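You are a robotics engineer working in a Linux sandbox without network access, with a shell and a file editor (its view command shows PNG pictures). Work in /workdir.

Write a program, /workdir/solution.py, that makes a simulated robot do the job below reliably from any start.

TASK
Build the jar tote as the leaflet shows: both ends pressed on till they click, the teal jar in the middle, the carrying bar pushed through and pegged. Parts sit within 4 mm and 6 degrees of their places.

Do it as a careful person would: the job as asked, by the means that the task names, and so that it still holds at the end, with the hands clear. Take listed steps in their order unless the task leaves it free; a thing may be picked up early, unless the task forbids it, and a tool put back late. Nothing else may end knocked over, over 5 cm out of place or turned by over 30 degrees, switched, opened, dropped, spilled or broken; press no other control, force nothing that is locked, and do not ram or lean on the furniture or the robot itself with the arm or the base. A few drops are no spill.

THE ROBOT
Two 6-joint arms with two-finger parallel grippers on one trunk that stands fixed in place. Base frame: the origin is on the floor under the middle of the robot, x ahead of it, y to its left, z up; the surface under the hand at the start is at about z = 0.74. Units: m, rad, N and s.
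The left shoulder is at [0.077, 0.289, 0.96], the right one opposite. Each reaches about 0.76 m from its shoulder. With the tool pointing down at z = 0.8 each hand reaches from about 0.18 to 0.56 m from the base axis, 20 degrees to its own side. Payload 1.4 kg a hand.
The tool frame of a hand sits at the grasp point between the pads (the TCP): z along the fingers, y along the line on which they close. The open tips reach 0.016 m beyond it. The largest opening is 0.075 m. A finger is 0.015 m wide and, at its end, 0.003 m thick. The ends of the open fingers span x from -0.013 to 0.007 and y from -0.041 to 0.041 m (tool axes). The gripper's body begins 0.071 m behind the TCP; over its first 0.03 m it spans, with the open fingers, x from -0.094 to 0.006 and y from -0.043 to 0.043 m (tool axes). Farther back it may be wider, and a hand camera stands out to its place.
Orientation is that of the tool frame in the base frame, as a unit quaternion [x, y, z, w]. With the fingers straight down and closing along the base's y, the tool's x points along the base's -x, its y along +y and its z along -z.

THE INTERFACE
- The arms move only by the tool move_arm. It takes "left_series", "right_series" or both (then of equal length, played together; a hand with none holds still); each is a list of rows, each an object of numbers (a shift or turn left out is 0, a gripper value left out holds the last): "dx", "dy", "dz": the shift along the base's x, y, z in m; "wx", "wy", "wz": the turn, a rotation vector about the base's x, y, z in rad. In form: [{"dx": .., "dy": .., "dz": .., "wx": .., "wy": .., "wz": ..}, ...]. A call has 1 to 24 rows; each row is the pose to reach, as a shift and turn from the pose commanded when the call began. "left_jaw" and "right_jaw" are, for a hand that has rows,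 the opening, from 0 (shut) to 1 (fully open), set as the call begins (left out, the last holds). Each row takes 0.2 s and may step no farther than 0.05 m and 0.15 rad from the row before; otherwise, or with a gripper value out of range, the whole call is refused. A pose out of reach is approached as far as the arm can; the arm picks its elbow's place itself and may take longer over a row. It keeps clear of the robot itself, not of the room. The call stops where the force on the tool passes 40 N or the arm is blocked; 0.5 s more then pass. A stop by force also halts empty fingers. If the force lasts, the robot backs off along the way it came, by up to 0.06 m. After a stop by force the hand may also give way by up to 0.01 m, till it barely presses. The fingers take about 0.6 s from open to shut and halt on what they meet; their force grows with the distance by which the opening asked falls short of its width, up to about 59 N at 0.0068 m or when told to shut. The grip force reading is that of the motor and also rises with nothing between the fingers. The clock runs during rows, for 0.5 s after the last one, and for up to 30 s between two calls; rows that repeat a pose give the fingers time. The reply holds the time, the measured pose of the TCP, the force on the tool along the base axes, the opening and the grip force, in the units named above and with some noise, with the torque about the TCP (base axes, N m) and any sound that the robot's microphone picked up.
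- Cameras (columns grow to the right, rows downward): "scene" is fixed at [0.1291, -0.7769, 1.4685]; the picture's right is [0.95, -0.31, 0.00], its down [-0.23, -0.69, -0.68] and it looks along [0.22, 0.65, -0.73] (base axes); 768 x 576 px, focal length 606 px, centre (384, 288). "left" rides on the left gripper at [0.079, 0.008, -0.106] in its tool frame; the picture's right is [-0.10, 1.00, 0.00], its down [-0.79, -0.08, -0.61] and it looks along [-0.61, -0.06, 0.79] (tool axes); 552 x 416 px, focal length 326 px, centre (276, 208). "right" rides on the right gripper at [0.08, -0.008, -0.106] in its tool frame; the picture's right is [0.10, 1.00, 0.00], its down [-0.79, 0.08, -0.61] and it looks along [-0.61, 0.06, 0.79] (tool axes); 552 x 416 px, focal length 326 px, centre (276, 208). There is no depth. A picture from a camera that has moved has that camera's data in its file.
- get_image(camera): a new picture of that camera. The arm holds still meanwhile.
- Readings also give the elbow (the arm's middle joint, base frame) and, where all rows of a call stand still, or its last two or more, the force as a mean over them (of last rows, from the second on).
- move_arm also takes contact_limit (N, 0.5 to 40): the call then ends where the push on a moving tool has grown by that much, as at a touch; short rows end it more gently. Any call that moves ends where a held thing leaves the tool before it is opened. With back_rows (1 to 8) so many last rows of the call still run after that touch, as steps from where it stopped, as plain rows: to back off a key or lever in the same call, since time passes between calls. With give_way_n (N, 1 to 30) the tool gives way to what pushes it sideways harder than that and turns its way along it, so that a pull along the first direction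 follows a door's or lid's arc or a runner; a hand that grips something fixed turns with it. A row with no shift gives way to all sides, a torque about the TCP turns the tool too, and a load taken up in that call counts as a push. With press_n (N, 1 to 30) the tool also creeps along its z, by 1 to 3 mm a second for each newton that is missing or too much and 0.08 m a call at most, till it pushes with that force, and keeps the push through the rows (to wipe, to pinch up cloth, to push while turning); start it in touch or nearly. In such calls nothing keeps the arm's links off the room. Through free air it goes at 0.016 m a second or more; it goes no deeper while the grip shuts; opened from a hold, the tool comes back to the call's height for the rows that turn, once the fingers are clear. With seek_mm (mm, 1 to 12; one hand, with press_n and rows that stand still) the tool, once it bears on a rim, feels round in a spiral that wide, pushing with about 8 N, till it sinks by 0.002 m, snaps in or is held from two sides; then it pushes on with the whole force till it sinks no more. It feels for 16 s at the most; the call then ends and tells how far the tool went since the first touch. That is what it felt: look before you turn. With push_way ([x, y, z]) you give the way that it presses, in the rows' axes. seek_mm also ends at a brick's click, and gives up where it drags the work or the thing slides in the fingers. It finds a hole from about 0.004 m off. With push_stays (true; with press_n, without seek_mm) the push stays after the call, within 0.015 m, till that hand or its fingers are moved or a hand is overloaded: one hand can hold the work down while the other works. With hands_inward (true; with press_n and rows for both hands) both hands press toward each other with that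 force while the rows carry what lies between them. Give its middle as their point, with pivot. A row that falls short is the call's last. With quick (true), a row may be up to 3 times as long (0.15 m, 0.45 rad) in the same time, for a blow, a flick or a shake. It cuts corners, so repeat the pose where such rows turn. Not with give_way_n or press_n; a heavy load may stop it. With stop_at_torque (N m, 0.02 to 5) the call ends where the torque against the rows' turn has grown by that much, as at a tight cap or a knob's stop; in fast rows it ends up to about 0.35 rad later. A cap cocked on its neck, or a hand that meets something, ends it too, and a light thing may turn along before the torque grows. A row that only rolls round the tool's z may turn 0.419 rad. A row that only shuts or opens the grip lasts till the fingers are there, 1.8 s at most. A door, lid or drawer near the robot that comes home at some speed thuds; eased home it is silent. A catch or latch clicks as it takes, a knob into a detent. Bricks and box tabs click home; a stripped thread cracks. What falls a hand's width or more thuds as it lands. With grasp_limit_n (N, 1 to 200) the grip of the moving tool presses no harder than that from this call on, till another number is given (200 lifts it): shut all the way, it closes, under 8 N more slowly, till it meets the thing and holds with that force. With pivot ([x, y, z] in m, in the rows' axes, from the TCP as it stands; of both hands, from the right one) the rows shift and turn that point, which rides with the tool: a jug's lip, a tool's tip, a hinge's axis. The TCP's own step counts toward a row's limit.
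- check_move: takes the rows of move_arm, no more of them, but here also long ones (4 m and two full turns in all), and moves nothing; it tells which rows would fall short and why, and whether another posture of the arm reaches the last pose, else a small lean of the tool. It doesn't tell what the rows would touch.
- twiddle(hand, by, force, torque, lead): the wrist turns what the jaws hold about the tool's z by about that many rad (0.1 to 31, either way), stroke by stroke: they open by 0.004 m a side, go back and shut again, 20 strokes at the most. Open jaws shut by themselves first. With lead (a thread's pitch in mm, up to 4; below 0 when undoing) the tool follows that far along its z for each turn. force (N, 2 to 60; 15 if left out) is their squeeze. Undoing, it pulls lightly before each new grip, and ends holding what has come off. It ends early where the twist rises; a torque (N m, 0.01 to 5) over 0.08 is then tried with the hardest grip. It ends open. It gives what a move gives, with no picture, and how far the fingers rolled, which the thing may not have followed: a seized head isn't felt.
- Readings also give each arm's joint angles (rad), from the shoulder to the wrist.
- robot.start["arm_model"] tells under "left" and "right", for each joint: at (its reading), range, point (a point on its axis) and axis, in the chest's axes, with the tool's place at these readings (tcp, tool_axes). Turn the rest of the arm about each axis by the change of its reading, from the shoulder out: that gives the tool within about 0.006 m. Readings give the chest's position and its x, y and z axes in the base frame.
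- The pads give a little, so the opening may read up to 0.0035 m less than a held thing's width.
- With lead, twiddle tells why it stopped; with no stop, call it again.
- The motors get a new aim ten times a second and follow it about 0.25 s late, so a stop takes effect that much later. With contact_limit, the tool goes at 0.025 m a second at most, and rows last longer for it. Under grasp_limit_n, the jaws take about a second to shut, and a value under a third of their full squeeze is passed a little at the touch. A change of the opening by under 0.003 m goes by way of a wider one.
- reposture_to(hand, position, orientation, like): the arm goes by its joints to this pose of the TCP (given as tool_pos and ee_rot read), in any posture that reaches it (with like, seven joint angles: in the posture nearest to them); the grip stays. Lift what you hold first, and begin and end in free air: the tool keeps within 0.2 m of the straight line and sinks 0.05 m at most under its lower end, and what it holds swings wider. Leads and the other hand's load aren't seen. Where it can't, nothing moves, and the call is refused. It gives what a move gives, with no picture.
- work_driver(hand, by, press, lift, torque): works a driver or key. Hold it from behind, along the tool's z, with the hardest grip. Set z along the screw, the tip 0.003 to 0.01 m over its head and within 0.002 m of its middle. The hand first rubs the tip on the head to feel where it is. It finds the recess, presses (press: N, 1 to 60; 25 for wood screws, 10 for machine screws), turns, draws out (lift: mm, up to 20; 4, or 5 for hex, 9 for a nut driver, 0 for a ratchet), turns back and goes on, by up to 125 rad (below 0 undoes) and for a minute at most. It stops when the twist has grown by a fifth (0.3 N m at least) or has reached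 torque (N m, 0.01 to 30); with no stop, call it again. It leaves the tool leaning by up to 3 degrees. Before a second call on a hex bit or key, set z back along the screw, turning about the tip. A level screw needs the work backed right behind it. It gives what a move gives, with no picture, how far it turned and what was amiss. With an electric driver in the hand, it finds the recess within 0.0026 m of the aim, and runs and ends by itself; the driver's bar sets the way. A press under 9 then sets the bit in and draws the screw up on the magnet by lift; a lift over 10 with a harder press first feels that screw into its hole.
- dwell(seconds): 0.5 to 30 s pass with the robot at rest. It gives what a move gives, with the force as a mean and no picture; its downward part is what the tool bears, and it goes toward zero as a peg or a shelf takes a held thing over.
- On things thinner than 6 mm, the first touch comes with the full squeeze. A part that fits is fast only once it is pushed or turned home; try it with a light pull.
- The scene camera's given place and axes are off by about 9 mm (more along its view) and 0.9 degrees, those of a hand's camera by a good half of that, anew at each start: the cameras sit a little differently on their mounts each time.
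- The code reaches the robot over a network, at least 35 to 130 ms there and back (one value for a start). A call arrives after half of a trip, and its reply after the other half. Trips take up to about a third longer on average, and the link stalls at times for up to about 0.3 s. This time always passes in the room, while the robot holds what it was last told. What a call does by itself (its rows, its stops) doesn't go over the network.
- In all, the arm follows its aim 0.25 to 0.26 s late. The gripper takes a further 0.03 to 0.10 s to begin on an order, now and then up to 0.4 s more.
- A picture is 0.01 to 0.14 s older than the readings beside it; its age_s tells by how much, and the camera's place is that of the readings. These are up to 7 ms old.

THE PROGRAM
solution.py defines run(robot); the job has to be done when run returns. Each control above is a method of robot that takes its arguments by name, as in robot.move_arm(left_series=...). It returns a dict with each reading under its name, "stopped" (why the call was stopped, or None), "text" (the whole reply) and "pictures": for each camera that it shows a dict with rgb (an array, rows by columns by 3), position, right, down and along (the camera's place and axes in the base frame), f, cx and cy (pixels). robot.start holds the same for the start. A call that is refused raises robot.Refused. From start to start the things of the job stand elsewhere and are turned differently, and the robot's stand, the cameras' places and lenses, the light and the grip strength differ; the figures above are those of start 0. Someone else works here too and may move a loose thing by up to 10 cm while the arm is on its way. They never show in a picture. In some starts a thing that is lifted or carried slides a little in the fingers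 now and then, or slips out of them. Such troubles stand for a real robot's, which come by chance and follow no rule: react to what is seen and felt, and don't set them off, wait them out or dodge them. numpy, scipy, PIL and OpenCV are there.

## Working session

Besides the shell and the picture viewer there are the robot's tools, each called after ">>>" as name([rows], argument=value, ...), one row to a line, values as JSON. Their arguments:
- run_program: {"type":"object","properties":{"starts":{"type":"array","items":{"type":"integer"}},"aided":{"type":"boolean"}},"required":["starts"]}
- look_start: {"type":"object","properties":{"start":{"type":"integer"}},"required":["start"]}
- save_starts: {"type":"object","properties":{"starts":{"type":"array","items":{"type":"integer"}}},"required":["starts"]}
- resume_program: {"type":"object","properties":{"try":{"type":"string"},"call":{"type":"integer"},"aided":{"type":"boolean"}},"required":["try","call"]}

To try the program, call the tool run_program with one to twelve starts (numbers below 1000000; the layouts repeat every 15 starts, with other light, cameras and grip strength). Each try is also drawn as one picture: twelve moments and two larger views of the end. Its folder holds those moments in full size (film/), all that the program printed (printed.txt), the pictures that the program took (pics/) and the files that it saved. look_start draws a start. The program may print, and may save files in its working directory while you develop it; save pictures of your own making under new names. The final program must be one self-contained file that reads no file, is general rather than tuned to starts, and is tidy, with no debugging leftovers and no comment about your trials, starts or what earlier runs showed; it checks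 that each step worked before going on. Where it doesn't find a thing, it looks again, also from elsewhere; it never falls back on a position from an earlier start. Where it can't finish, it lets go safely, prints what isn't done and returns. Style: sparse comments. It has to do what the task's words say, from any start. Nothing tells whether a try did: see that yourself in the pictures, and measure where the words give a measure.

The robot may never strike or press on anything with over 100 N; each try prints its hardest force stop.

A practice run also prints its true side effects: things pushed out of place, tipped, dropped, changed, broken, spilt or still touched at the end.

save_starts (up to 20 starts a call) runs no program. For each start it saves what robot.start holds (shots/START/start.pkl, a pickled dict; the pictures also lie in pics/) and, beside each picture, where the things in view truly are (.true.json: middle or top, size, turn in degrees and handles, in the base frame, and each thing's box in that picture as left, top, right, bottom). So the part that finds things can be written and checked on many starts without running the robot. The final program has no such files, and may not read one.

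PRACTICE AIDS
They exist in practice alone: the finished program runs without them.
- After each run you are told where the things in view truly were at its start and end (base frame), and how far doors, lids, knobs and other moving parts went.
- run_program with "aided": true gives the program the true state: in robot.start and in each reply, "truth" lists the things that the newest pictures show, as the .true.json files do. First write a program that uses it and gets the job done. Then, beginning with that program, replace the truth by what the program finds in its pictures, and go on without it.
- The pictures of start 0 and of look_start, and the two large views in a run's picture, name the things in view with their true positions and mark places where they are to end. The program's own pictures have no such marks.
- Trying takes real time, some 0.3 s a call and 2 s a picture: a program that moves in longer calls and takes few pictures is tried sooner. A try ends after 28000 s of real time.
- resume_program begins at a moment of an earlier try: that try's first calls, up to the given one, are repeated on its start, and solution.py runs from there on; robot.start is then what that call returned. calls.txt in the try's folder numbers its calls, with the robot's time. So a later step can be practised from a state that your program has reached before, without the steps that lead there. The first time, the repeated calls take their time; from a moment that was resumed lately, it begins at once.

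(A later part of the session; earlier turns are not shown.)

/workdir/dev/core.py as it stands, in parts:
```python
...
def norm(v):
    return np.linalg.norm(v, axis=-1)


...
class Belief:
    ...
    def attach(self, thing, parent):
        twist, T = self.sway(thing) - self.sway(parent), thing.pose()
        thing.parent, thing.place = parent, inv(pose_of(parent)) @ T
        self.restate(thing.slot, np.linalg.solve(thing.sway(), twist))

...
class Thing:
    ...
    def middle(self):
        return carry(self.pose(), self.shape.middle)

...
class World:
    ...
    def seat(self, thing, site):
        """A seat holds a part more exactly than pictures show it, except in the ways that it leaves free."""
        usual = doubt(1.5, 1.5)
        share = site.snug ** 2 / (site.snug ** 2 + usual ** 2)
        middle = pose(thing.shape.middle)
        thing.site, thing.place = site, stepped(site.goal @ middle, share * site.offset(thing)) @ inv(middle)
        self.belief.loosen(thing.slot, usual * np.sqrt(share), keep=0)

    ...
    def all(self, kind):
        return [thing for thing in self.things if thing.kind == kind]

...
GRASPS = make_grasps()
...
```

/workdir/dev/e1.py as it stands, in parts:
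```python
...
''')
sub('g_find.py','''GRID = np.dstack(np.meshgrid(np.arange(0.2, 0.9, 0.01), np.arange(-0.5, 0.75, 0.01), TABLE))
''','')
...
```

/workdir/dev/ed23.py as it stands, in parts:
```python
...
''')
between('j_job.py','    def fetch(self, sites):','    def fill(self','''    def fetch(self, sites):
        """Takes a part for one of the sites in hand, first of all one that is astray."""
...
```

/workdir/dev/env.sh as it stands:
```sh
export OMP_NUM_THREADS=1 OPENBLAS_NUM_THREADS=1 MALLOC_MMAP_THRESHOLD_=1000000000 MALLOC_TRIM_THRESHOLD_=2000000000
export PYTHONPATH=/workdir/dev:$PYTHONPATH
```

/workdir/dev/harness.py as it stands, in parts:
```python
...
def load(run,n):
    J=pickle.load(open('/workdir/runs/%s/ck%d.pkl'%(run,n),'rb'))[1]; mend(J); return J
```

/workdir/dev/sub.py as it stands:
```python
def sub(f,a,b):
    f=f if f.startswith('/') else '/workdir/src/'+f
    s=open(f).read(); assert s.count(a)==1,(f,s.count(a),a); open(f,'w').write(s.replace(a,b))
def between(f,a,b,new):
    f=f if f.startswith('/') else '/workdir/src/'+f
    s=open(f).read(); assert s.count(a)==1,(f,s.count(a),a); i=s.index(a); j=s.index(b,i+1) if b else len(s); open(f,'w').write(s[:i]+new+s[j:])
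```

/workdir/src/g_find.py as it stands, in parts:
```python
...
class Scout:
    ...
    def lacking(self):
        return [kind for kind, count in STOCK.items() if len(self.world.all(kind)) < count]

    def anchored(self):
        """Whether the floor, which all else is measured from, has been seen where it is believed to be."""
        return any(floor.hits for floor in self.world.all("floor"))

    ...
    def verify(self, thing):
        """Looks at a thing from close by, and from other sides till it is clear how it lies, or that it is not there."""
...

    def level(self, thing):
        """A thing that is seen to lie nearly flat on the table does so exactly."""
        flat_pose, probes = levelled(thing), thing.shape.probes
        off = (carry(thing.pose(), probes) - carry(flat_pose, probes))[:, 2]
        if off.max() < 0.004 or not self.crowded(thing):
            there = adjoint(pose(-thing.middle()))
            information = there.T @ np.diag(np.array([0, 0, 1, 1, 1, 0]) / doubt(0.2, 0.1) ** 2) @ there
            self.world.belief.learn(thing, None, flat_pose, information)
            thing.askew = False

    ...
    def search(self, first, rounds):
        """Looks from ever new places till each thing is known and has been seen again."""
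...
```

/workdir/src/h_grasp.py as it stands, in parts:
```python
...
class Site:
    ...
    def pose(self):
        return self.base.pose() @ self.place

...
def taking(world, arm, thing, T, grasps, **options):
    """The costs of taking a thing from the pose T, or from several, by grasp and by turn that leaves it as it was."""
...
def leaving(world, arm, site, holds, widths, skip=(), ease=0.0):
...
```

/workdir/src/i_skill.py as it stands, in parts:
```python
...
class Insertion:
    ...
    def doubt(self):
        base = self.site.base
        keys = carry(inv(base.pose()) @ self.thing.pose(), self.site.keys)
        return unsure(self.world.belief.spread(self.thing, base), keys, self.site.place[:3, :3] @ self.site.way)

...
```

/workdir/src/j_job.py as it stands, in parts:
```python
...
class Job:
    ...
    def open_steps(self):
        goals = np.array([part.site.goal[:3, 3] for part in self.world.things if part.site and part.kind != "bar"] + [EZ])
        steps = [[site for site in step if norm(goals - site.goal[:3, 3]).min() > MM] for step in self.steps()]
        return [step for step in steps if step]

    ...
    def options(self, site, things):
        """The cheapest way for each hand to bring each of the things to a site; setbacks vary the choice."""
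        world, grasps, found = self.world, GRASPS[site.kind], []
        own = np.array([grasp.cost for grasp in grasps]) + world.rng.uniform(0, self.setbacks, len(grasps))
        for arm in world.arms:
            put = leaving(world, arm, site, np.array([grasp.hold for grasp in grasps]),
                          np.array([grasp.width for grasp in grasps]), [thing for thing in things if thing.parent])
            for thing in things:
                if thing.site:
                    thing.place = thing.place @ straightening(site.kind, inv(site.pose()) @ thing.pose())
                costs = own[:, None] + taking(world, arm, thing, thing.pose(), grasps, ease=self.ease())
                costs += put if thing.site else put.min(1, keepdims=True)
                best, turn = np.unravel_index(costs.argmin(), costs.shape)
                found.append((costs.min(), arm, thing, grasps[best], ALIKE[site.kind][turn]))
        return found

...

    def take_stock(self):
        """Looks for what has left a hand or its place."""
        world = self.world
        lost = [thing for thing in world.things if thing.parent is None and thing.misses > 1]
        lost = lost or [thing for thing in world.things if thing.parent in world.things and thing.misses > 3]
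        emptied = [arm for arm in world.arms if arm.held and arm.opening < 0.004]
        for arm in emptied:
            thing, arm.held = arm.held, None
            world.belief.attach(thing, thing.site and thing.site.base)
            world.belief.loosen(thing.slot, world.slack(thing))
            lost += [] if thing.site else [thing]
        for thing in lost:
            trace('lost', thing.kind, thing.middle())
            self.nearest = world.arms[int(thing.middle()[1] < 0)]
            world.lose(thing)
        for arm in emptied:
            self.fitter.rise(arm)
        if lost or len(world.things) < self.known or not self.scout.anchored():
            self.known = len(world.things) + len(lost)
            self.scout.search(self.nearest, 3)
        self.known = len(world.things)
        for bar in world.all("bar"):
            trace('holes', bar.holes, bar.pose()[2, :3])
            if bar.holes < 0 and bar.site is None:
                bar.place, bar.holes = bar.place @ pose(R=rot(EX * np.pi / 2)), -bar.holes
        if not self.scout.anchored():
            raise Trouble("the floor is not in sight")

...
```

```bash
cd /workdir; cp final_045.py solution.py; grep -v "\] look \|\] watch\|\] holes" runs/050_start293/live.txt | sed -n '/DROP/,$p' | cut -c1-200 | head -150
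```

```text
[420 t798 c58] DROP peg 21 21 [0.43 0.06 0.95]
[421 t800 c58]    after [0.43 0.07 0.97] [([0.262, -0.386, 0.766], 0), ([0.427, 0.063, 0.91], 0)]
[422 t803 c58]    after [0.43 0.07 0.97] [([0.262, -0.386, 0.766], 0), ([0.427, 0.063, 0.91], 0)]
[422 t803 c58] TROUBLE dev drop
[422 t803 c58] == checkpoint 25
[422 t803 c58] lost peg [0.43 0.06 0.95]
[423 t808 c58]    after [0.43 0.07 1.05] [([0.262, -0.386, 0.766], 0), ([0.427, 0.063, 0.91], 0)]
[424 t814 c58]    after [0.24 0.14 1.04] [([0.262, -0.386, 0.766], 0), ([0.427, 0.063, 0.91], 0)]
[460 t886 c69] found peg [0.41 0.07 0.77] [-0.94 -0.18 -0.29] 0.71 0.66 41 merit -0.07 0.25
[462 t892 c71] verified peg 0 1 6.281 [0.41 0.07 0.77] [-0.94 -0.18 -0.29]
[464 t897 c72] found peg [ 0.37 -0.08  0.78] [-0.93  0.16 -0.32] 0.75 0.95 41 merit -0.03 1
[471 t919 c75] verified peg 0 1 11.41 [ 0.37 -0.08  0.78] [-0.93  0.16 -0.32]
[486 t951 c81] found peg [ 0.37 -0.17  0.77] [-0.97 -0.22 -0.12] 0.68 0.85 47 merit -0.10 0.25
[495 t977 c85] verified peg 2 0 0.4087 [ 0.38 -0.16  0.75] [-0.98 -0.21 -0.04]
[507 t1006 c91] found peg [0.42 0.07 0.78] [-0.78  0.23 -0.58] 0.78 0.65 40 merit -0.10 0.25
[510 t1017 c93] verified peg 0 1 6.322 [0.42 0.07 0.78] [-0.78  0.23 -0.58]
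[515 t1029 c95] found peg [0.67 0.05 0.78] [-0.84  0.08  0.54] 0.88 0.37 16 merit 0.10 1
[518 t1038 c95] verified peg 0 1 23.51 [0.67 0.05 0.78] [-0.84  0.08  0.54]
[527 t1060 c99] found peg [ 0.36 -0.13  0.79] [-0.85  0.14  0.5 ] 0.83 0.80 28 merit 0.00 1
[530 t1067 c100]    wide peg 0.01 44 -> 0.75 38 [  6.2  10.7  11.8 -20.3 -24.6  14.5]
[536 t1087 c102] verified peg 2 1 0.5001 [ 0.38 -0.14  0.77] [-0.98  0.18  0.12]
[544 t1104 c105] plan peg 2.285 left [-3.46  0.   47.  ] [ 0.87  0.   -0.5 ] tip 0
[548 t1117 c105] confirm [-0.66 -0.7  -0.82]
[550 t1119 c106] confirm [-0.11 -0.54 -0.41]
[554 t1128 c106] at grasp [-0.8  1.1 -2.3  0.3  0.1 -0.1]
[555 t1130 c106] width 0.0127
[557 t1132 c106] == checkpoint 26
[560 t1141 c106]    wide bar 0.59 40 -> 0.86 39 [ 0.8 -0.3  3.  -0.  -0.1 -0.1]
[560 t1141 c107]    hover [[-4.8, 2.5, 9.1]] tilt [ 1.2 -0.6  0.8] sd 1.53  F [-3.2  3.3  2.1]
[565 t1150 c108]    view [[1.9, 5.2, 17.4]] tilt [ 2.2 -0.9  0.9] sd 0.30  F [-3.1  5.   7.5]
[565 t1150 c108]    high [[1.9, 5.2, 17.4]] tilt [ 2.2 -0.9  0.9] sd 0.30  F [-3.1  5.   7.5]
[566 t1153 c108]    near [[7.8, 2.5, 4.9]] tilt [ 0.9 -2.2 -0.9] sd 0.64  F [ 0.8 -1.   4.3]
[568 t1157 c108]    near [[4.3, 2.5, 5.2]] tilt [ 0.9 -1.2 -0.5] sd 0.76  F [ 4.  -1.6  3.7]
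[570 t1160 c108]    near [[3.5, 2.8, 4.8]] tilt [ 0.8 -0.8 -0.4] sd 0.80  F [ 1.  -0.7  4.5]
[572 t1163 c108]    near [[1.8, 2.8, 4.4]] tilt [ 0.5 -0.4  0. ] sd 0.85  F [ 3.9 -0.6  2.6]
[574 t1166 c108]    near [[3.7, 2.8, 4.0]] tilt [ 0.8 -1.  -0.2] sd 0.92  F [-2.4 -0.4  3.6]
[576 t1169 c108]    near [[3.5, 2.7, 4.1]] tilt [ 0.9 -0.9 -0.3] sd 0.97  F [0.8 0.3 4.9]
[578 t1176 c108]    in [[0.1, 1.2, 3.3]] tilt [ 0.5 -0.2  0.1] sd 0.99  F [3.2 0.5 3.5]
[579 t1176 c108]    swept bar 0.91 142 -> 0.96 149 [-16.   0.   0.   0.   0.   0.]
[579 t1176 c108]    seen [[11.9, 3.1, 3.9]] tilt [ 0.5  0.3 -0.1] sd 0.65  F [3.2 0.5 3.5]
[581 t1179 c108]    wide bar 0.56 53 -> 0.96 62 [-0.4  0.5 -8.2 -0.1 -0.1  0.7]
[586 t1192 c110]    view [[8.2, -9.7, -11.5]] tilt [-2.9  1.9  0. ] sd 0.30  F [-0.9 -1.4 -1.7]
[586 t1192 c110]    high [[8.2, -9.7, -11.5]] tilt [-2.9  1.9  0. ] sd 0.30  F [-0.9 -1.4 -1.7]
[587 t1195 c110]    near [[2.9, -7.6, -2.5]] tilt [-1.5 -0.1 -0.5] sd 0.58  F [ 0.7 -1.3  1.5]
[589 t1199 c110]    near [[-1.1, -6.1, -2.9]] tilt [-1.3  0.6 -0.1] sd 0.67  F [-0.5 -0.8  1.7]
[591 t1202 c110]    near [[-1.4, -4.5, -2.4]] tilt [-1.2  0.4  0.2] sd 0.72  F [-1.4 -0.2  2.4]
[593 t1205 c110]    near [[-2.6, -4.3, -2.7]] tilt [-1.3  0.8  0.4] sd 0.76  F [-5.7 -0.2  0.4]
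[595 t1208 c110]    near [[-1.4, -0.4, -1.4]] tilt [-0.   0.4  0.1] sd 0.83  F [-0.5 -1.1  1.9]
[596 t1208 c110]    wide bar 0.78 193 -> 0.95 193 [ 0.7 -0.2 -0.4  0.2 -0.2  0.4]
[596 t1208 c110]    seen [[-2.5, -1.6, -1.4]] tilt [-0.1  0.6  0.7] sd 0.65  F [-0.5 -1.1  1.9]
[598 t1212 c110]    near [[-1.8, 1.0, -2.1]] tilt [0.1 0.6 0.4] sd 0.78  F [3.1 0.5 0.7]
[600 t1219 c110]    in [[0.1, 3.5, 5.3]] tilt [ 0.8 -0.5  0.2] sd 0.85  F [1.  0.4 1.8]
[601 t1219 c111]    seen [[1.5, 2.9, 4.8]] tilt [ 1.  -0.4  0.4] sd 0.72  F [1.  0.4 1.8]
[603 t1222 c111]    wide bar 0.53 67 -> 0.85 77 [-0.3  1.2 -9.5 -0.1  0.2 -0.9]
[603 t1222 c111]    wide peg 0.44 68 -> 0.76 66 [ -2.7 -28.6 -14.8  13.5  -0.6  -1.7]
[607 t1229 c113]    wide bar 0.80 117 -> 0.87 116 [-0.1 -0.1  0.6  0.3 -0.1  0. ]
[608 t1229 c113]    wide bar 0.67 63 -> 0.91 59 [-0.  -0.2  3.2  0.2  0.  -0.2]
[608 t1229 c114]    view [[-1.2, 0.1, -32.5]] tilt [-0.9 11.9  0.5] sd 1.67  F [-1.6 -0.5 -0.7]
[610 t1235 c114]    view [[-0.1, -0.3, -33.1]] tilt [-0.8 13.2  1.1] sd 0.52  F [-1.6 -0.5 -0.7]
[610 t1235 c114]    high [[-0.1, -0.3, -33.1]] tilt [-0.8 13.2  1.1] sd 0.52  F [-1.6 -0.5 -0.7]
[612 t1243 c114]    near [[-2.9, 3.3, -3.0]] tilt [0.7 1.  0.4] sd 0.97  F [ 0.3 -0.7  0.9]
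[614 t1246 c115]    near [[-1.7, 1.4, -2.9]] tilt [-0.1  0.6  0.4] sd 1.00  F [-1.3 -0.2  1.2]
[616 t1249 c115]    near [[-0.3, 0.4, 0.3]] tilt [-0.1  0.1  0.1] sd 1.03  F [1.2 0.6 0.4]
[617 t1249 c115]    swept bar 0.82 167 -> 0.92 177 [-16.   0.   0.   0.   0.   0.]
[618 t1249 c116]    seen [[16.0, 2.1, -0.2]] tilt [-0.1 -0.2 -0.1] sd 0.82  F [1.2 0.6 0.4]
[620 t1256 c116]    near [[-0.7, 0.7, -1.2]] tilt [0.1 0.1 0.2] sd 1.04  F [-0.8  0.1  0.6]
[621 t1256 c116]    wide bar 0.56 182 -> 0.75 182 [-1.   0.1  0.5 -0.3  0.4 -0.5]
[622 t1256 c117]    seen [[0.8, 2.9, -1.0]] tilt [ 0.4  0.3 -0.6] sd 0.95  F [-0.8  0.1  0.6]
[624 t1261 c117]    near [[-0.7, -1.9, -2.0]] tilt [-0.1  0.2 -0.2] sd 1.03  F [-3.3 -1.  -0.4]
[626 t1264 c117]    near [[-0.3, -0.0, 0.5]] tilt [-0.1  0.   0.2] sd 1.08  F [0.3 0.5 1.3]
[627 t1264 c117]    wide bar 0.74 182 -> 0.86 183 [-0.2 -0.7  0.3 -0.1  0.1 -0.3]
[628 t1264 c119]    seen [[0.6, 0.8, 0.9]] tilt [-0.1  0.2 -0.2] sd 0.98  F [0.3 0.5 1.3]
[630 t1274 c119]    in [[-1.3, 0.8, -0.7]] tilt [-0.2  0.1  0.3] sd 1.08  F [ 1.8  0.2 -1.1]
[632 t1274 c120]    seen [[-1.7, 1.7, -1.9]] tilt [-0.3 -0.2  0. ] sd 0.93  F [ 1.8  0.2 -1.1]
[640 t1292 c123]    wide bar 0.51 164 -> 0.71 162 [-4.4  3.7  4.7  0.8 -0.2  0.8]
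[640 t1292 c123]    wide peg 0.32 50 -> 0.93 40 [-16.3 -13.3  19.6   6.4  -0.6   5.2]
[640 t1292 c123]    view [[0.3, -0.3, -30.1]] tilt [-1.   5.9  0.9] sd 0.81  F [-0.2  0.1 -2.5]
[640 t1292 c123]    high [[0.3, -0.3, -30.1]] tilt [-1.   5.9  0.9] sd 0.81  F [-0.2  0.1 -2.5]
[641 t1296 c123]    near [[-1.4, -0.9, -0.9]] tilt [-0.4  0.4  1. ] sd 1.02  F [-2.5 -1.7 -1.2]
[643 t1299 c123]    near [[0.5, 1.0, -0.7]] tilt [ 0.1 -0.2  0.8] sd 1.06  F [-0.2 -0.1  0.4]
[645 t1302 c123]    near [[-0.5, 2.5, 0.7]] tilt [0.6 0.1 0.9] sd 1.10  F [ 1.1 -0.1  1.7]
[647 t1306 c123]    near [[0.1, -1.5, -2.5]] tilt [-0.7 -0.1  0.7] sd 1.14  F [-1.2 -0.8 -0.2]
[649 t1309 c123]    near [[-0.3, 0.7, -0.2]] tilt [ 0.  -0.1  0.6] sd 1.18  F [-0.3 -0.5  0.6]
[650 t1309 c123]    wide bar 0.65 164 -> 0.80 165 [-0.3 -0.3 -0.1  0.1 -0.3  0.7]
[650 t1309 c123]    wide peg 0.22 55 -> 0.96 42 [-11.8 -14.8  10.4   5.9  -0.5   2.8]
[650 t1309 c123]    seen [[0.7, -2.5, -20.7]] tilt [-0.9  4.7  1.6] sd 1.23  F [-0.3 -0.5  0.6]
[653 t1319 c123]    near [[0.1, -0.0, -0.7]] tilt [0.3 0.1 1.2] sd 1.31  F [ 1.8  1.9 -0.2]
[654 t1319 c124]    swept bar 0.85 165 -> 0.89 172 [-4.  0.  0.  0.  0.  0.]
[654 t1319 c124]    wide peg 0.23 55 -> 0.94 41 [-12.2 -14.9  12.5   4.1  -0.5   1.7]
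[654 t1319 c124]    seen [[5.7, -2.0, -21.8]] tilt [-0.1  3.4  1.8] sd 1.36  F [ 1.8  1.9 -0.2]
[666 t1349 c125]    wide peg 0.21 113 -> 0.83 105 [15.3  4.5 -3.7 -0.9 -3.7  2.5]
[666 t1349 c125]    view [[3.6, -3.3, -31.8]] tilt [-0.1  4.6  1.8] sd 1.00  F [-1.4 -0.9 -1.4]
[669 t1356 c126]    wide peg 0.67 65 -> 0.95 67 [-2.   3.1 -1.9  0.3 -0.1  0.4]
[669 t1356 c126]    view [[5.2, -3.5, -27.1]] tilt [-0.2  4.3  1.6] sd 0.95  F [-1.4 -0.9 -1.4]
[672 t1365 c126]    view [[3.5, -4.3, -30.1]] tilt [-0.7  3.8  1.7] sd 0.50  F [-1.4 -0.9 -1.4]
[672 t1365 c126]    high [[3.5, -4.3, -30.1]] tilt [-0.7  3.8  1.7] sd 0.50  F [-1.4 -0.9 -1.4]
[702 t1502 c126]    near [[3.4, 5.7, -4.6]] tilt [0.5 2.1 3.3] sd 1.39  F [-1.2 -0.1 -1.1]
[726 t1605 c126] TROUBLE the left arm was stopped: out of reach
[726 t1605 c126] == checkpoint 27
[726 t1605 c132] regrasp 0 15 15.79 66
[736 t1638 c132] == checkpoint 28
[736 t1638 c132] plan bar 0.7679 right [-60.   0.   2.] [ 0.26  0.   -0.97] tip 0
[741 t1652 c132] confirm [0.54 0.22 0.03]
[742 t1654 c132] TROUBLE the bar is not where it was
[742 t1654 c132] == checkpoint 29
[742 t1654 c132] plan bar 1.323 right [-60.   0.   2.] [ 0.71  0.   -0.71] tip 0
[744 t1657 c133] confirm [ 1.87 -0.03 -1.05]
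[745 t1658 c133] TROUBLE the bar is not where it was
[745 t1658 c133] == checkpoint 30
[745 t1658 c133] lost bar [ 0.43 -0.02  0.9 ]
[748 t1664 c133] found bar [ 0.61 -0.03  0.75] [-0.03  1.    0.01] 0.96 0.79 76 merit 0.04 0.25
[751 t1674 c135] verified bar 0 1 11.29 [ 0.61 -0.03  0.75] [-0.03  1.    0.01]
[754 t1681 c137] found peg [0.36 0.15 0.75] [-1. -0. -0.] 0.98 0.76 29 merit 0.10 0
[759 t1695 c138] verified peg 1 0 0.3168 [0.36 0.15 0.75] [-1. -0. -0.]
[763 t1701 c139]    wide slat 0.52 31 -> 0.83 33 [ 1.3 -2.2  0.2 -0.1  0.2 -1.4]
[774 t1729 c145] found peg [ 0.6  -0.    0.75] [-1.  0.  0.] 0.91 0.98 23 merit 0.04 0
[778 t1743 c146] verified peg 0 1 0.8045 [ 0.6  -0.    0.75] [-1.  0.  0.]
[794 t1783 c154] found bar [0.49 0.01 0.84] [0.05 0.31 0.95] 0.97 0.88 129 merit 0.05 1
[799 t1800 c156] verified bar 0 1 16.1 [0.49 0.01 0.84] [0.05 0.31 0.95]
[802 t1807 c159] found bar [0.51 0.23 0.82] [0.41 0.89 0.21] 0.91 0.93 26 merit -0.02 1
[802 t1807 c160] found peg [ 0.54 -0.15  0.78] [-0.65  0.2   0.73] 0.88 0.90 27 merit 0.10 1
[807 t1824 c161] verified bar 0 1 15.97 [0.51 0.23 0.82] [0.41 0.89 0.21]
[811 t1836 c162] verified peg 0 1 14.71 [ 0.54 -0.15  0.78] [-0.65  0.2   0.73]
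[814 t1842 c164] found bar [ 0.35 -0.05  0.8 ] [ 0.16  0.82 -0.54] 0.89 0.58 95 merit -0.03 1
[817 t1853 c167] verified bar 0 1 20.37 [ 0.35 -0.05  0.8 ] [ 0.16  0.82 -0.54]
[818 t1853 c167]    wide slat 0.80 68 -> 1.00 69 [ 4.3 -2.9 -0.   5.9  7.1 -2.9]
[818 t1853 c167]    wide slat 0.81 30 -> 1.05 33 [ 2.7 -1.9 -0.9  2.4  2.9 -0.3]
[818 t1853 c171] found peg [0.45 0.16 0.77] [-0.96  0.26 -0.  ] 0.85 0.95 18 merit 0.03 0.25
[823 t1872 c172] verified peg 0 1 5.977 [0.45 0.16 0.77] [-0.96  0.26 -0.  ]
[829 t1889 c178] found bar [ 0.47 -0.06  0.85] [0.4  0.9  0.18] 0.77 0.94 79 merit -0.01 1
[832 t1899 c179]    wide bar 0.29 174 -> 0.70 181 [ -2.6  35.9  -4.9 -14.5 -12.    7.9]
[837 t1914 c182] verified bar 1 2 2.122 [ 0.49 -0.06  0.87] [0.14 0.97 0.2 ]
[840 t1920 c187] found peg [ 0.54 -0.02  0.76] [-0.99 -0.1   0.06] 0.70 0.77 24 merit -0.08 0.25
[843 t1932 c188]    wide peg 0.05 63 -> 0.69 59 [31.8 47.6 -8.6 -5.1 25.6  1.8]
[849 t1950 c191] verified peg 1 2 2.972 [ 0.51 -0.04  0.79] [-0.96 -0.18  0.23]
[853 t1960 c194] found bar [ 0.57 -0.21  0.75] [ 0.08  0.9  -0.43] 0.96 0.91 67 merit 0.04 1
[853 t1960 c197] found peg [0.57 0.07 0.77] [-0.84  0.49 -0.23] 0.85 0.96 21 merit 0.04 0.25
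[857 t1976 c198] verified bar 0 1 31.51 [ 0.57 -0.21  0.75] [ 0.08  0.9  -0.43]
[862 t1990 c199] verified peg 0 1 7.788 [0.57 0.07 0.77] [-0.84  0.49 -0.23]
[865 t1999 c199]    wide slat 0.60 71 -> 0.75 63 [ 1.5 -2.5  1.   3.7  4.7  4.5]
[865 t1999 c203] found bar [ 0.49 -0.13  0.83] [ 0.31 -0.19  0.93] 0.89 0.95 65 merit -0.00 1
[865 t1999 c205] found peg [0.53 0.06 0.78] [-0.87 -0.26  0.42] 0.80 0.92 27 merit 0.02 1
[868 t2013 c207] verified bar 0 1 17.55 [ 0.49 -0.13  0.83] [ 0.31 -0.19  0.93]
[872 t2025 c208] verified peg 0 1 16.8 [0.53 0.06 0.78] [-0.87 -0.26  0.42]
[877 t2040 c213]    wide floor 0.31 228 -> 0.76 300 [  3.8 -14.1 -11.8   0.3   5.4  -6.7]
[879 t2047 c220] found bar [ 0.53 -0.08  0.75] [ 0.   -0.01  1.  ] 0.76 0.83 77 merit -0.08 0.25
[879 t2047 c222] found peg [0.5  0.02 0.79] [-0.17 -0.04  0.98] 0.71 0.90 26 merit -0.07 0.25
[884 t2067 c224]    wide bar 0.01 183 -> 0.75 122 [-0.9 71.2 38.5 -0.8 -1.   2.3]
[892 t2092 c227] verified bar 1 1 2.102 [ 0.47 -0.03  0.77] [0.01 0.02 1.  ]
[897 t2109 c229] verified peg 0 2 7.26 [0.5  0.02 0.79] [-0.17 -0.04  0.98]
```

View /workdir/runs/050_start293/film.png

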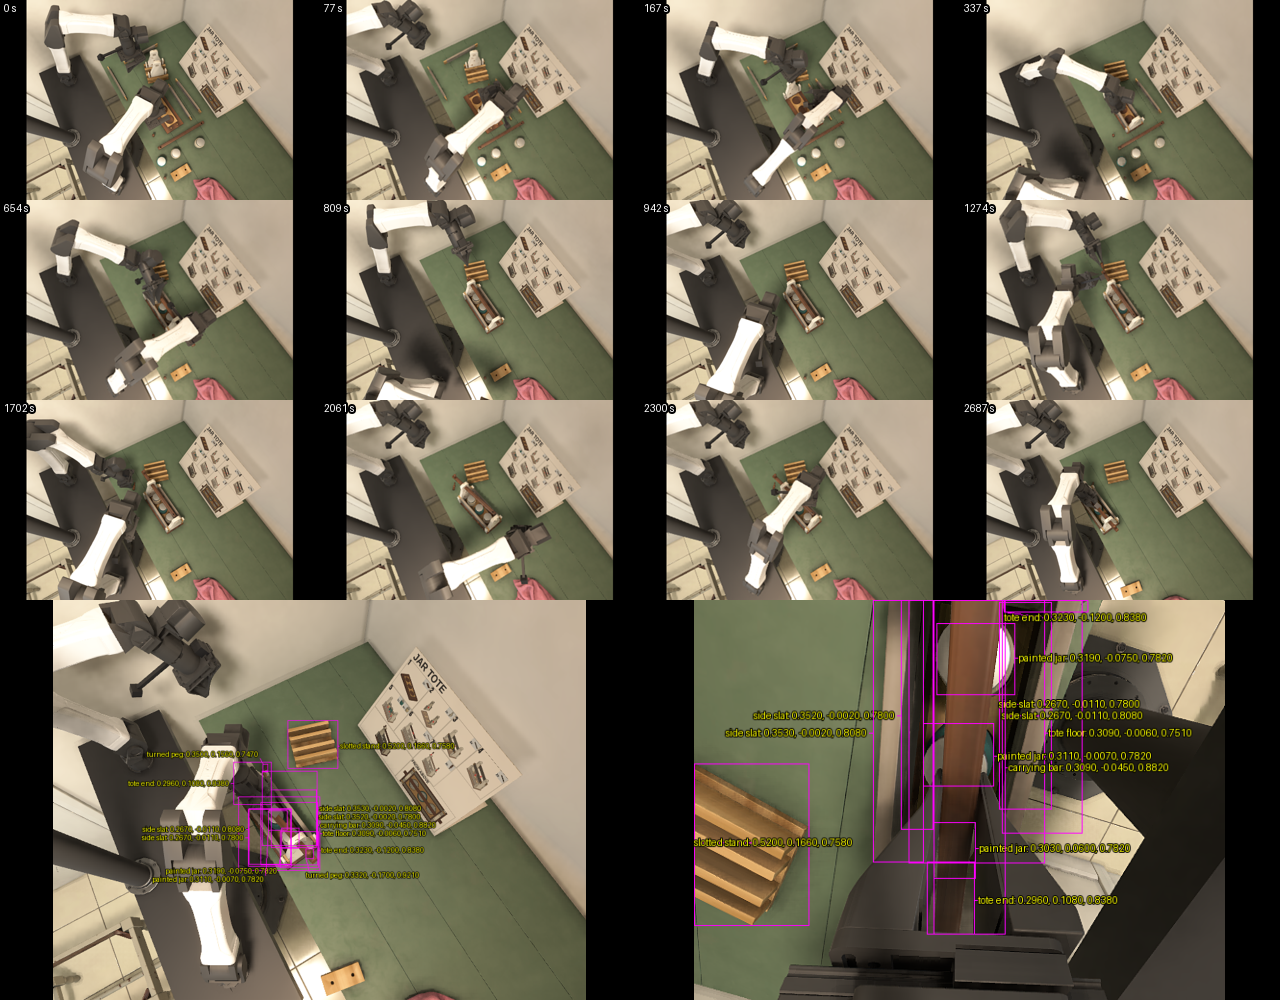

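```bash
cd /workdir/dev; . ./env.sh; ls ../runs/050_start301 ../runs/050_start300; grep -v "\] look \|\] watch\|\] holes" ../runs/050_start301/live.txt | sed -n '/DROP/,$p' | cut -c1-200 | head -20;  grep -v "\] look \|\] watch\|\] holes" ../runs/050_start300/live.txt | sed -n '/DROP/,$p' | cut -c1-200 | head -20; grep -v "\] look \|\] watch\|\] holes" ../runs/050_start285/live.txt | sed -n '/DROP/,$p' | cut -c1-200 | head -12; grep plan ../runs/050_start301/live.txt | head -3
cat > t_ad.py <<'EOF'
from harness import *
import harness
core.trace=lambda *a:None
J=load('050_start301',107); w=J.world
for t in w.things:
    if t.site: t.site.floor=w.all('floor')[0]
site=J.open_steps()[0][0]; thing=[t for t in w.all('end') if not t.site][0]
g=GRASPS['end']
for arm in w.arms:
    put=leaving(w,arm,site,np.array([x.hold for x in g]),np.array([x.width for x in g]),[])
    put2=leaving(w,arm,site,np.array([x.hold for x in g]),np.array([x.width for x in g]),[thing])
    take=taking(w,arm,thing,thing.pose(),g)
    print(arm.hand,np.isfinite(put).sum(),np.isfinite(put2).sum(),np.isfinite(take).sum(),(put2.min(1)+take.min(1)).min())
EOF
python t_ad.py
```

```text
../runs/050_start300:
calls.txt
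ck114.pkl
ck133.pkl
ck27.pkl
ck35.pkl
ck52.pkl
ck64.pkl
ck68.pkl
ck87.pkl
ck97.pkl
drives.pkl
film
film.png
live.txt
looks.pkl
pics
printed.txt
solution.py

../runs/050_start301:
calls.txt
ck107.pkl
ck114.pkl
ck120.pkl
ck127.pkl
ck134.pkl
ck140.pkl
ck145.pkl
ck27.pkl
ck36.pkl
ck60.pkl
ck72.pkl
ck76.pkl
drives.pkl
film
film.png
live.txt
looks.pkl
pics
printed.txt
solution.py
[74 t132 c10] DROP end 20 20 [0.42 0.04 0.87]
[75 t133 c10]    after [0.42 0.04 0.94] [([0.423, 0.038, 0.839], 0), ([0.455, -0.19, 0.838], 0)]
[76 t137 c10]    >>  snap 
[76 t137 c10]    after [0.42 0.04 0.94] [([0.424, 0.038, 0.838], 0), ([0.455, -0.19, 0.838], 0)]
[76 t137 c10] TROUBLE dev drop
[76 t137 c10] == checkpoint 3
[76 t137 c10] lost end [0.43 0.04 0.88]
[77 t142 c11]    after [0.43 0.04 1.01] [([0.424, 0.038, 0.838], 0), ([0.455, -0.19, 0.838], 0)]
[78 t147 c11]    after [0.23 0.14 1.05] [([0.424, 0.038, 0.838], 0), ([0.455, -0.19, 0.838], 0)]
[85 t161 c14]    wide slat 0.68 62 -> 0.89 63 [ 0.7 -3.5 -2.6  0.  -1.4  1.8]
[95 t182 c20] found end [0.43 0.04 0.84] [0. 0. 1.] 0.99 0.96 129 merit 0.07 1
[102 t202 c21] verified end 2 0 0.254 [0.43 0.04 0.84] [0. 0. 1.]
[102 t202 c21] adopt end [-0.3  0.1 -0.1 -0.   0.1 -0. ]
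[102 t202 c21] plan end inf left [  0.   0. 163.] [ 0.   -0.94  0.34] tip 0
[107 t217 c23] verified end 2 0 0.2238 [0.43 0.04 0.84] [ 0. -0.  1.]
[107 t217 c23] TROUBLE no hand can take the end
[107 t217 c23] == checkpoint 4
[107 t217 c23] adopt end [-0.4 -0.3  0.   0.   0.1  0.1]
[107 t217 c23] plan end inf left [  0.   0. 163.] [ 0.   -0.94  0.34] tip 0
[114 t239 c24] verified end 2 0 0.2229 [0.43 0.04 0.84] [0. 0. 1.]
[66 t122 c10] DROP end 20 20 [0.38 0.09 0.87]
[67 t123 c10]    after [0.38 0.09 0.96] [([0.36, 0.195, 0.763], 90), ([0.382, -0.139, 0.838], 0)]
[68 t126 c10]    after [0.38 0.09 0.96] [([0.36, 0.195, 0.763], 90), ([0.382, -0.139, 0.838], 0)]
[68 t126 c10] TROUBLE dev drop
[68 t126 c10] == checkpoint 3
[68 t126 c10] lost end [0.38 0.09 0.87]
[69 t131 c10]    after [0.38 0.09 1.04] [([0.36, 0.195, 0.763], 90), ([0.382, -0.139, 0.838], 0)]
[70 t136 c10]    after [0.25 0.14 1.05] [([0.36, 0.195, 0.763], 90), ([0.382, -0.139, 0.838], 0)]
[75 t146 c14] found end [0.36 0.19 0.76] [-0.96 -0.27 -0.01] 0.99 0.94 183 merit 0.07 1
[81 t163 c15] verified end 2 0 0.281 [0.36 0.19 0.76] [-0.96 -0.28 -0.01]
[81 t163 c16] plan end inf left [  0.   0. 163.] [ 0.   -0.94  0.34] tip 0
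[87 t181 c17] verified end 2 0 0.2167 [0.36 0.19 0.76] [-0.96 -0.28 -0.01]
[87 t181 c17] TROUBLE no hand can take the end
[87 t181 c17] == checkpoint 4
[87 t181 c19] plan end 13.39 left [  3.94   0.   132.31] [-0.98  0.    0.17] tip 0
[90 t188 c19] confirm [-0.76  0.49 -0.64]
[92 t191 c19] confirm [-0.1  -0.03 -0.71]
[94 t194 c19] at grasp [-1.   0.4 -0.2  0.1  0.2 -0.1]
[95 t196 c19] width 0.0454
[97 t199 c19] == checkpoint 5
[38 t72 c8] DROP end 32 32 [ 0.38 -0.14  0.87]
[39 t74 c8]    after [ 0.37 -0.15  0.96] [([0.519, 0.258, 0.833], 0), ([0.368, -0.043, 0.766], 90)]
[40 t77 c8]    after [ 0.37 -0.15  0.96] [([0.519, 0.258, 0.833], 0), ([0.368, -0.043, 0.766], 90)]
[40 t77 c8] TROUBLE dev drop
[40 t77 c8] == checkpoint 1
[40 t77 c8] lost end [ 0.38 -0.14  0.87]
[41 t82 c8]    after [ 0.37 -0.15  1.02] [([0.519, 0.258, 0.833], 0), ([0.368, -0.043, 0.766], 90)]
[42 t88 c8]    after [0.31 0.3  1.01] [([0.519, 0.258, 0.833], 0), ([0.368, -0.043, 0.766], 90)]
[74 t157 c25] found end [ 0.37 -0.05  0.77] [-1.  0.  0.] 1.03 0.98 173 merit 0.11 1
[79 t172 c26] verified end 2 0 0.2764 [ 0.37 -0.05  0.77] [-1.  0.  0.]
[79 t172 c29] plan end 10.58 left [  3.94   0.   132.31] [-0.98  0.    0.17] tip 0
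[84 t189 c29] confirm [ 0.21  1.38 -2.79]
[27 t47 c8] plan end 1.162 left [  0.   0. 146.] [ 0.77  0.   -0.64] tip 0
[60 t102 c10] plan end 0.1111 left [  0.   0. 146.] [ 0.34  0.   -0.94] tip 0
[102 t202 c21] plan end inf left [  0.   0. 163.] [ 0.   -0.94  0.34] tip 0
left 0 30 31 0.0
right 0 27 26 0.0
```

```bash
cd /workdir/dev; . ./env.sh; cat > ed24.py <<'EOF'
from sub import *
sub('j_job.py','[thing for thing in things if thing.parent])','things if len(things) == 1 else ())')
sub('g_find.py','''    def level(self, thing):
''','''    def probe(self, site, kind):
        """Looks whether a lost part has fallen into a seat."""
        thing, count = self.world.add(kind, site.place, doubt(1.5, 1.5)), len(self.mirages)
        thing.parent, thing.askew = site.base, True
        self.world.belief.attach(thing, None)
        self.verify(thing)
        del self.mirages[count:]

    def level(self, thing):
''')
sub('j_job.py','''        if lost or len(world.things) < self.known or not self.scout.anchored():
            self.known = len(world.things) + len(lost)
            self.scout.search(self.nearest, 3)
''','''        self.known = max(self.known, len(world.things) + len(lost))
        for thing in lost:
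            self.check_seats(thing)
        if len(world.things) < self.known or not self.scout.anchored():
            self.known = len(world.things) + len(lost)
            self.scout.search(self.nearest, 3)
''')
sub('j_job.py','''    def take_stock(self):
''','''    def check_seats(self, thing):
        """Looks for a lost part in the empty seats for its sort near where it was last."""
        for site in sum(self.open_steps(), []) if self.scout.anchored() else ():
            near = norm((site.pose()[:3, 3] - thing.middle())[:2]) < 0.12
            if near and site.kind.split()[-1] == thing.kind.split()[-1] and thing.kind in self.scout.lacking():
                self.scout.probe(site, thing.kind)

    def take_stock(self):
''')
EOF
python ed24.py; sed -n '/def take_stock/,/def inspect/p' ../src/j_job.py;  grep -v "\] look \|\] watch\|\] holes" ../runs/050_start287/live.txt | sed -n '/DROP/,$p' | cut -c1-200 | head -70
```

```text
    def take_stock(self):
        """Looks for what has left a hand or its place."""
        world = self.world
        lost = [thing for thing in world.things if thing.parent is None and thing.misses > 1]
        lost = lost or [thing for thing in world.things if thing.parent in world.things and thing.misses > 3]
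        emptied = [arm for arm in world.arms if arm.held and arm.opening < 0.004]
        for arm in emptied:
            thing, arm.held = arm.held, None
            world.belief.attach(thing, thing.site and thing.site.base)
            world.belief.loosen(thing.slot, world.slack(thing))
            lost += [] if thing.site else [thing]
        for thing in lost:
            trace('lost', thing.kind, thing.middle())
            self.nearest = world.arms[int(thing.middle()[1] < 0)]
            world.lose(thing)
        for arm in emptied:
            self.fitter.rise(arm)
        self.known = max(self.known, len(world.things) + len(lost))
        for thing in lost:
            self.check_seats(thing)
        if len(world.things) < self.known or not self.scout.anchored():
            self.known = len(world.things) + len(lost)
            self.scout.search(self.nearest, 3)
        self.known = len(world.things)
        for bar in world.all("bar"):
            trace('holes', bar.holes, bar.pose()[2, :3])
            if bar.holes < 0 and bar.site is None:
                bar.place, bar.holes = bar.place @ pose(R=rot(EX * np.pi / 2)), -bar.holes
        if not self.scout.anchored():
            raise Trouble("the floor is not in sight")

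    def inspect(self):
[169 t335 c25] DROP slat 38 38 [ 0.37 -0.06  0.86]
[170 t337 c25]    after [0.38 0.01 0.88] [([0.453, -0.071, 0.78], 0), ([0.597, -0.046, 0.754], 0), ([0.368, -0.059, 0.78], 0), ([0.368, -0.056, 0.825], 8)]
[171 t340 c25]    after [0.38 0.01 0.88] [([0.453, -0.071, 0.78], 0), ([0.597, -0.046, 0.754], 0), ([0.368, -0.059, 0.78], 0), ([0.368, -0.056, 0.825], 8)]
[171 t340 c25] TROUBLE dev drop
[171 t340 c25] == checkpoint 9
[171 t340 c25] lost slat [ 0.37 -0.06  0.86]
[172 t343 c25]    after [0.38 0.01 0.89] [([0.453, -0.071, 0.78], 0), ([0.597, -0.046, 0.754], 0), ([0.368, -0.059, 0.78], 0), ([0.368, -0.056, 0.825], 8)]
[173 t349 c25]    after [0.37 0.2  1.02] [([0.453, -0.071, 0.78], 0), ([0.597, -0.046, 0.754], 0), ([0.368, -0.059, 0.78], 0), ([0.368, -0.056, 0.825], 8)]
[182 t369 c29]    wide slat 0.69 61 -> 0.96 49 [  1.7  -5.7   1.2 -11.6  -0.4   5. ]
[193 t398 c36]    wide slat 0.52 127 -> 0.80 135 [-2.1 -5.1 -0.8 -0.8  0.6  4.7]
[207 t434 c50] found slat [0.35 0.44 0.75] [-0.    0.91 -0.42] 0.80 0.58 89 merit 0.02 1
[211 t448 c50] verified slat 0 1 36.58 [0.35 0.44 0.75] [-0.    0.91 -0.42]
[215 t454 c54]    wide slat 0.59 66 -> 0.97 46 [ 2.9 -2.1 -0.3 -6.8 -2.7  2.6]
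[220 t478 c65] found slat [ 0.69 -0.09  0.75] [0.   1.   0.01] 0.79 0.43 110 merit 0.01 0.25
[223 t489 c65]    wide slat 0.41 154 -> 0.68 154 [ -0.5   6.3 -16.4  -1.1   0.3   0.2]
[227 t499 c66] verified slat 2 1 1.354 [ 0.69 -0.09  0.75] [0.03 1.   0.05]
[230 t505 c69] found slat [ 0.84 -0.29  0.78] [-0.04  0.87 -0.49] 0.85 0.48 104 merit 0.07 1
[233 t514 c69] verified slat 0 1 38 [ 0.84 -0.29  0.78] [-0.04  0.87 -0.49]
[237 t524 c72] found slat [ 0.38 -0.    0.83] [0.5  0.86 0.1 ] 0.69 0.78 71 merit -0.09 0.25
[241 t538 c73] verified slat 0 1 6.215 [ 0.38 -0.    0.83] [0.5  0.86 0.1 ]
[245 t549 c77]    wide slat 0.50 90 -> 0.71 104 [-7.8 -1.3 -1.6 -4.9  1.4  6.8]
[257 t589 c89]    wide slat 0.31 103 -> 0.75 99 [-5.  -2.3 -4.6  1.5  0.7  0.9]
[259 t596 c94] found slat [0.42 0.38 0.78] [-0.    0.85  0.53] 0.79 0.62 87 merit -0.03 1
[263 t609 c95] verified slat 0 1 30.09 [0.42 0.38 0.78] [-0.    0.85  0.53]
[266 t615 c95]    wide slat 0.39 110 -> 0.78 111 [-6.  20.3 -7.8  5.7 -8.8  5.6]
[270 t628 c101]    wide slat 0.36 97 -> 0.78 85 [-1.5 -4.1 -0.1 -1.6  1.5 -4.8]
[272 t634 c105]    wide slat 0.34 80 -> 0.90 65 [ 2.9  0.9 -7.2 -2.6  2.6 -2.1]
[272 t634 c107] found slat [0.63 0.05 0.77] [-0.1   0.79  0.6 ] 0.77 0.66 106 merit -0.01 1
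[280 t657 c109] verified slat 0 1 15.9 [0.63 0.05 0.77] [-0.1   0.79  0.6 ]
[282 t662 c109]    wide slat 0.32 75 -> 0.70 72 [  0.5   0.1 -16.    7.2   3.9   2.5]
[285 t674 c112]    wide slat 0.48 79 -> 0.70 82 [  1.6 -18.    4.8  -3.6  -0.5   3.3]
[285 t674 c115] found slat [0.53 0.01 0.82] [-0.35  0.89  0.28] 0.86 0.64 75 merit -0.03 1
[288 t683 c116] verified slat 0 1 7.617 [0.53 0.01 0.82] [-0.35  0.89  0.28]
[291 t690 c116]    wide slat 0.72 124 -> 0.82 116 [-1.2  3.7  2.6  4.3  6.9  3.7]
[291 t690 c119] found slat [ 0.69 -0.03  0.75] [ 0.01  1.   -0.03] 0.70 0.41 121 merit -0.08 0.25
[295 t706 c119] verified slat 0 1 9.355 [ 0.69 -0.03  0.75] [ 0.01  1.   -0.03]
[303 t732 c129] found slat [ 0.68 -0.05  0.75] [-0.06  0.98 -0.2 ] 0.82 0.44 76 merit -0.09 0.25
[307 t745 c129] verified slat 0 1 12.5 [ 0.68 -0.05  0.75] [-0.06  0.98 -0.2 ]
[309 t749 c134] plan slat 3.841 right [-60.   0.  14.] [ 0.  0. -1.] tip -25
[313 t763 c134] confirm [ 0.56 -0.52  0.45]
[315 t766 c134] confirm [-0.01 -0.17  0.07]
[316 t768 c134] at grasp [-0.9 -0.6 -0.6 -0.1  0.1 -0.1]
[317 t770 c134] width 0.0114
[319 t773 c135] == checkpoint 10
[321 t778 c135]    hover [[0.6, -1.4, -0.8], [0.5, -1.6, -2.1]] tilt [ 0.3 -0.3  0.1] sd 0.45  F [ 4.5  2.7 -0.8]
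[323 t780 c136]    high [[-1.1, 2.1, -0.1], [-1.1, 2.1, -0.0]] tilt [ 0.2  0.  -0. ] sd 0.40  F [ 0.1  0.6 -0.4]
[324 t782 c136]    near [[0.1, 0.5, -0.1], [0.1, 0.9, 0.1]] tilt [ 0.1  0.  -0.1] sd 0.63  F [0.5 0.3 1.4]
[325 t782 c136]    seen [[0.1, -0.1, 0.2], [0.2, 0.5, 0.3]] tilt [ 0.2  0.  -0.2] sd 0.37  F [0.5 0.3 1.4]
[326 t786 c136]    in [[0.6, 0.6, -0.7], [0.5, 1.6, -1.3]] tilt [ 0.1 -0.2 -0.3] sd 0.72  F [0.6 0.3 0.8]
[327 t786 c137]    seen [[1.4, -0.5, -0.9], [1.3, 1.4, -2.0]] tilt [ 0.1 -0.3 -0.5] sd 0.36  F [0.6 0.3 0.8]
[329 t792 c137]    in [[-1.0, 0.0, -0.1], [-1.0, -0.2, 1.5]] tilt [-0.1  0.4  0.1] sd 0.83  F [-2.8 -2.5 -0.2]
[330 t792 c137]    seen [[-1.1, -0.7, 0.1], [-1.1, -0.5, 1.7]] tilt [ 0.1  0.4 -0.1] sd 0.34  F [-2.8 -2.5 -0.2]
[331 t796 c137]    in [[-0.2, 0.9, 7.4], [-0.2, 1.1, 8.9]] tilt [ 0.2  0.4 -0.1] sd 0.57  F [ 0.1 -1.8  4.4]
[332 t796 c138]    wide slat 0.61 112 -> 0.91 114 [-0.6 -2.8  3.   2.5 -0.7 -0.6]
[332 t796 c138]    seen [[0.4, 0.0, 7.9], [0.5, 0.3, 0.3]] tilt [ 1.3 -2.1 -0.1] sd 0.57  F [ 0.1 -1.8  4.4]
[336 t802 c138] left [ 0.4 -0.2  0.   0.4 -0.  -0. ] 0 True
[336 t802 c138] == checkpoint 11
[339 t814 c138] UNDONE ['upper slat', 'jar', 'teal jar', 'jar', "bar's first end", 'peg', 'peg', 'lower slat'] troubles 1 MB 165
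```

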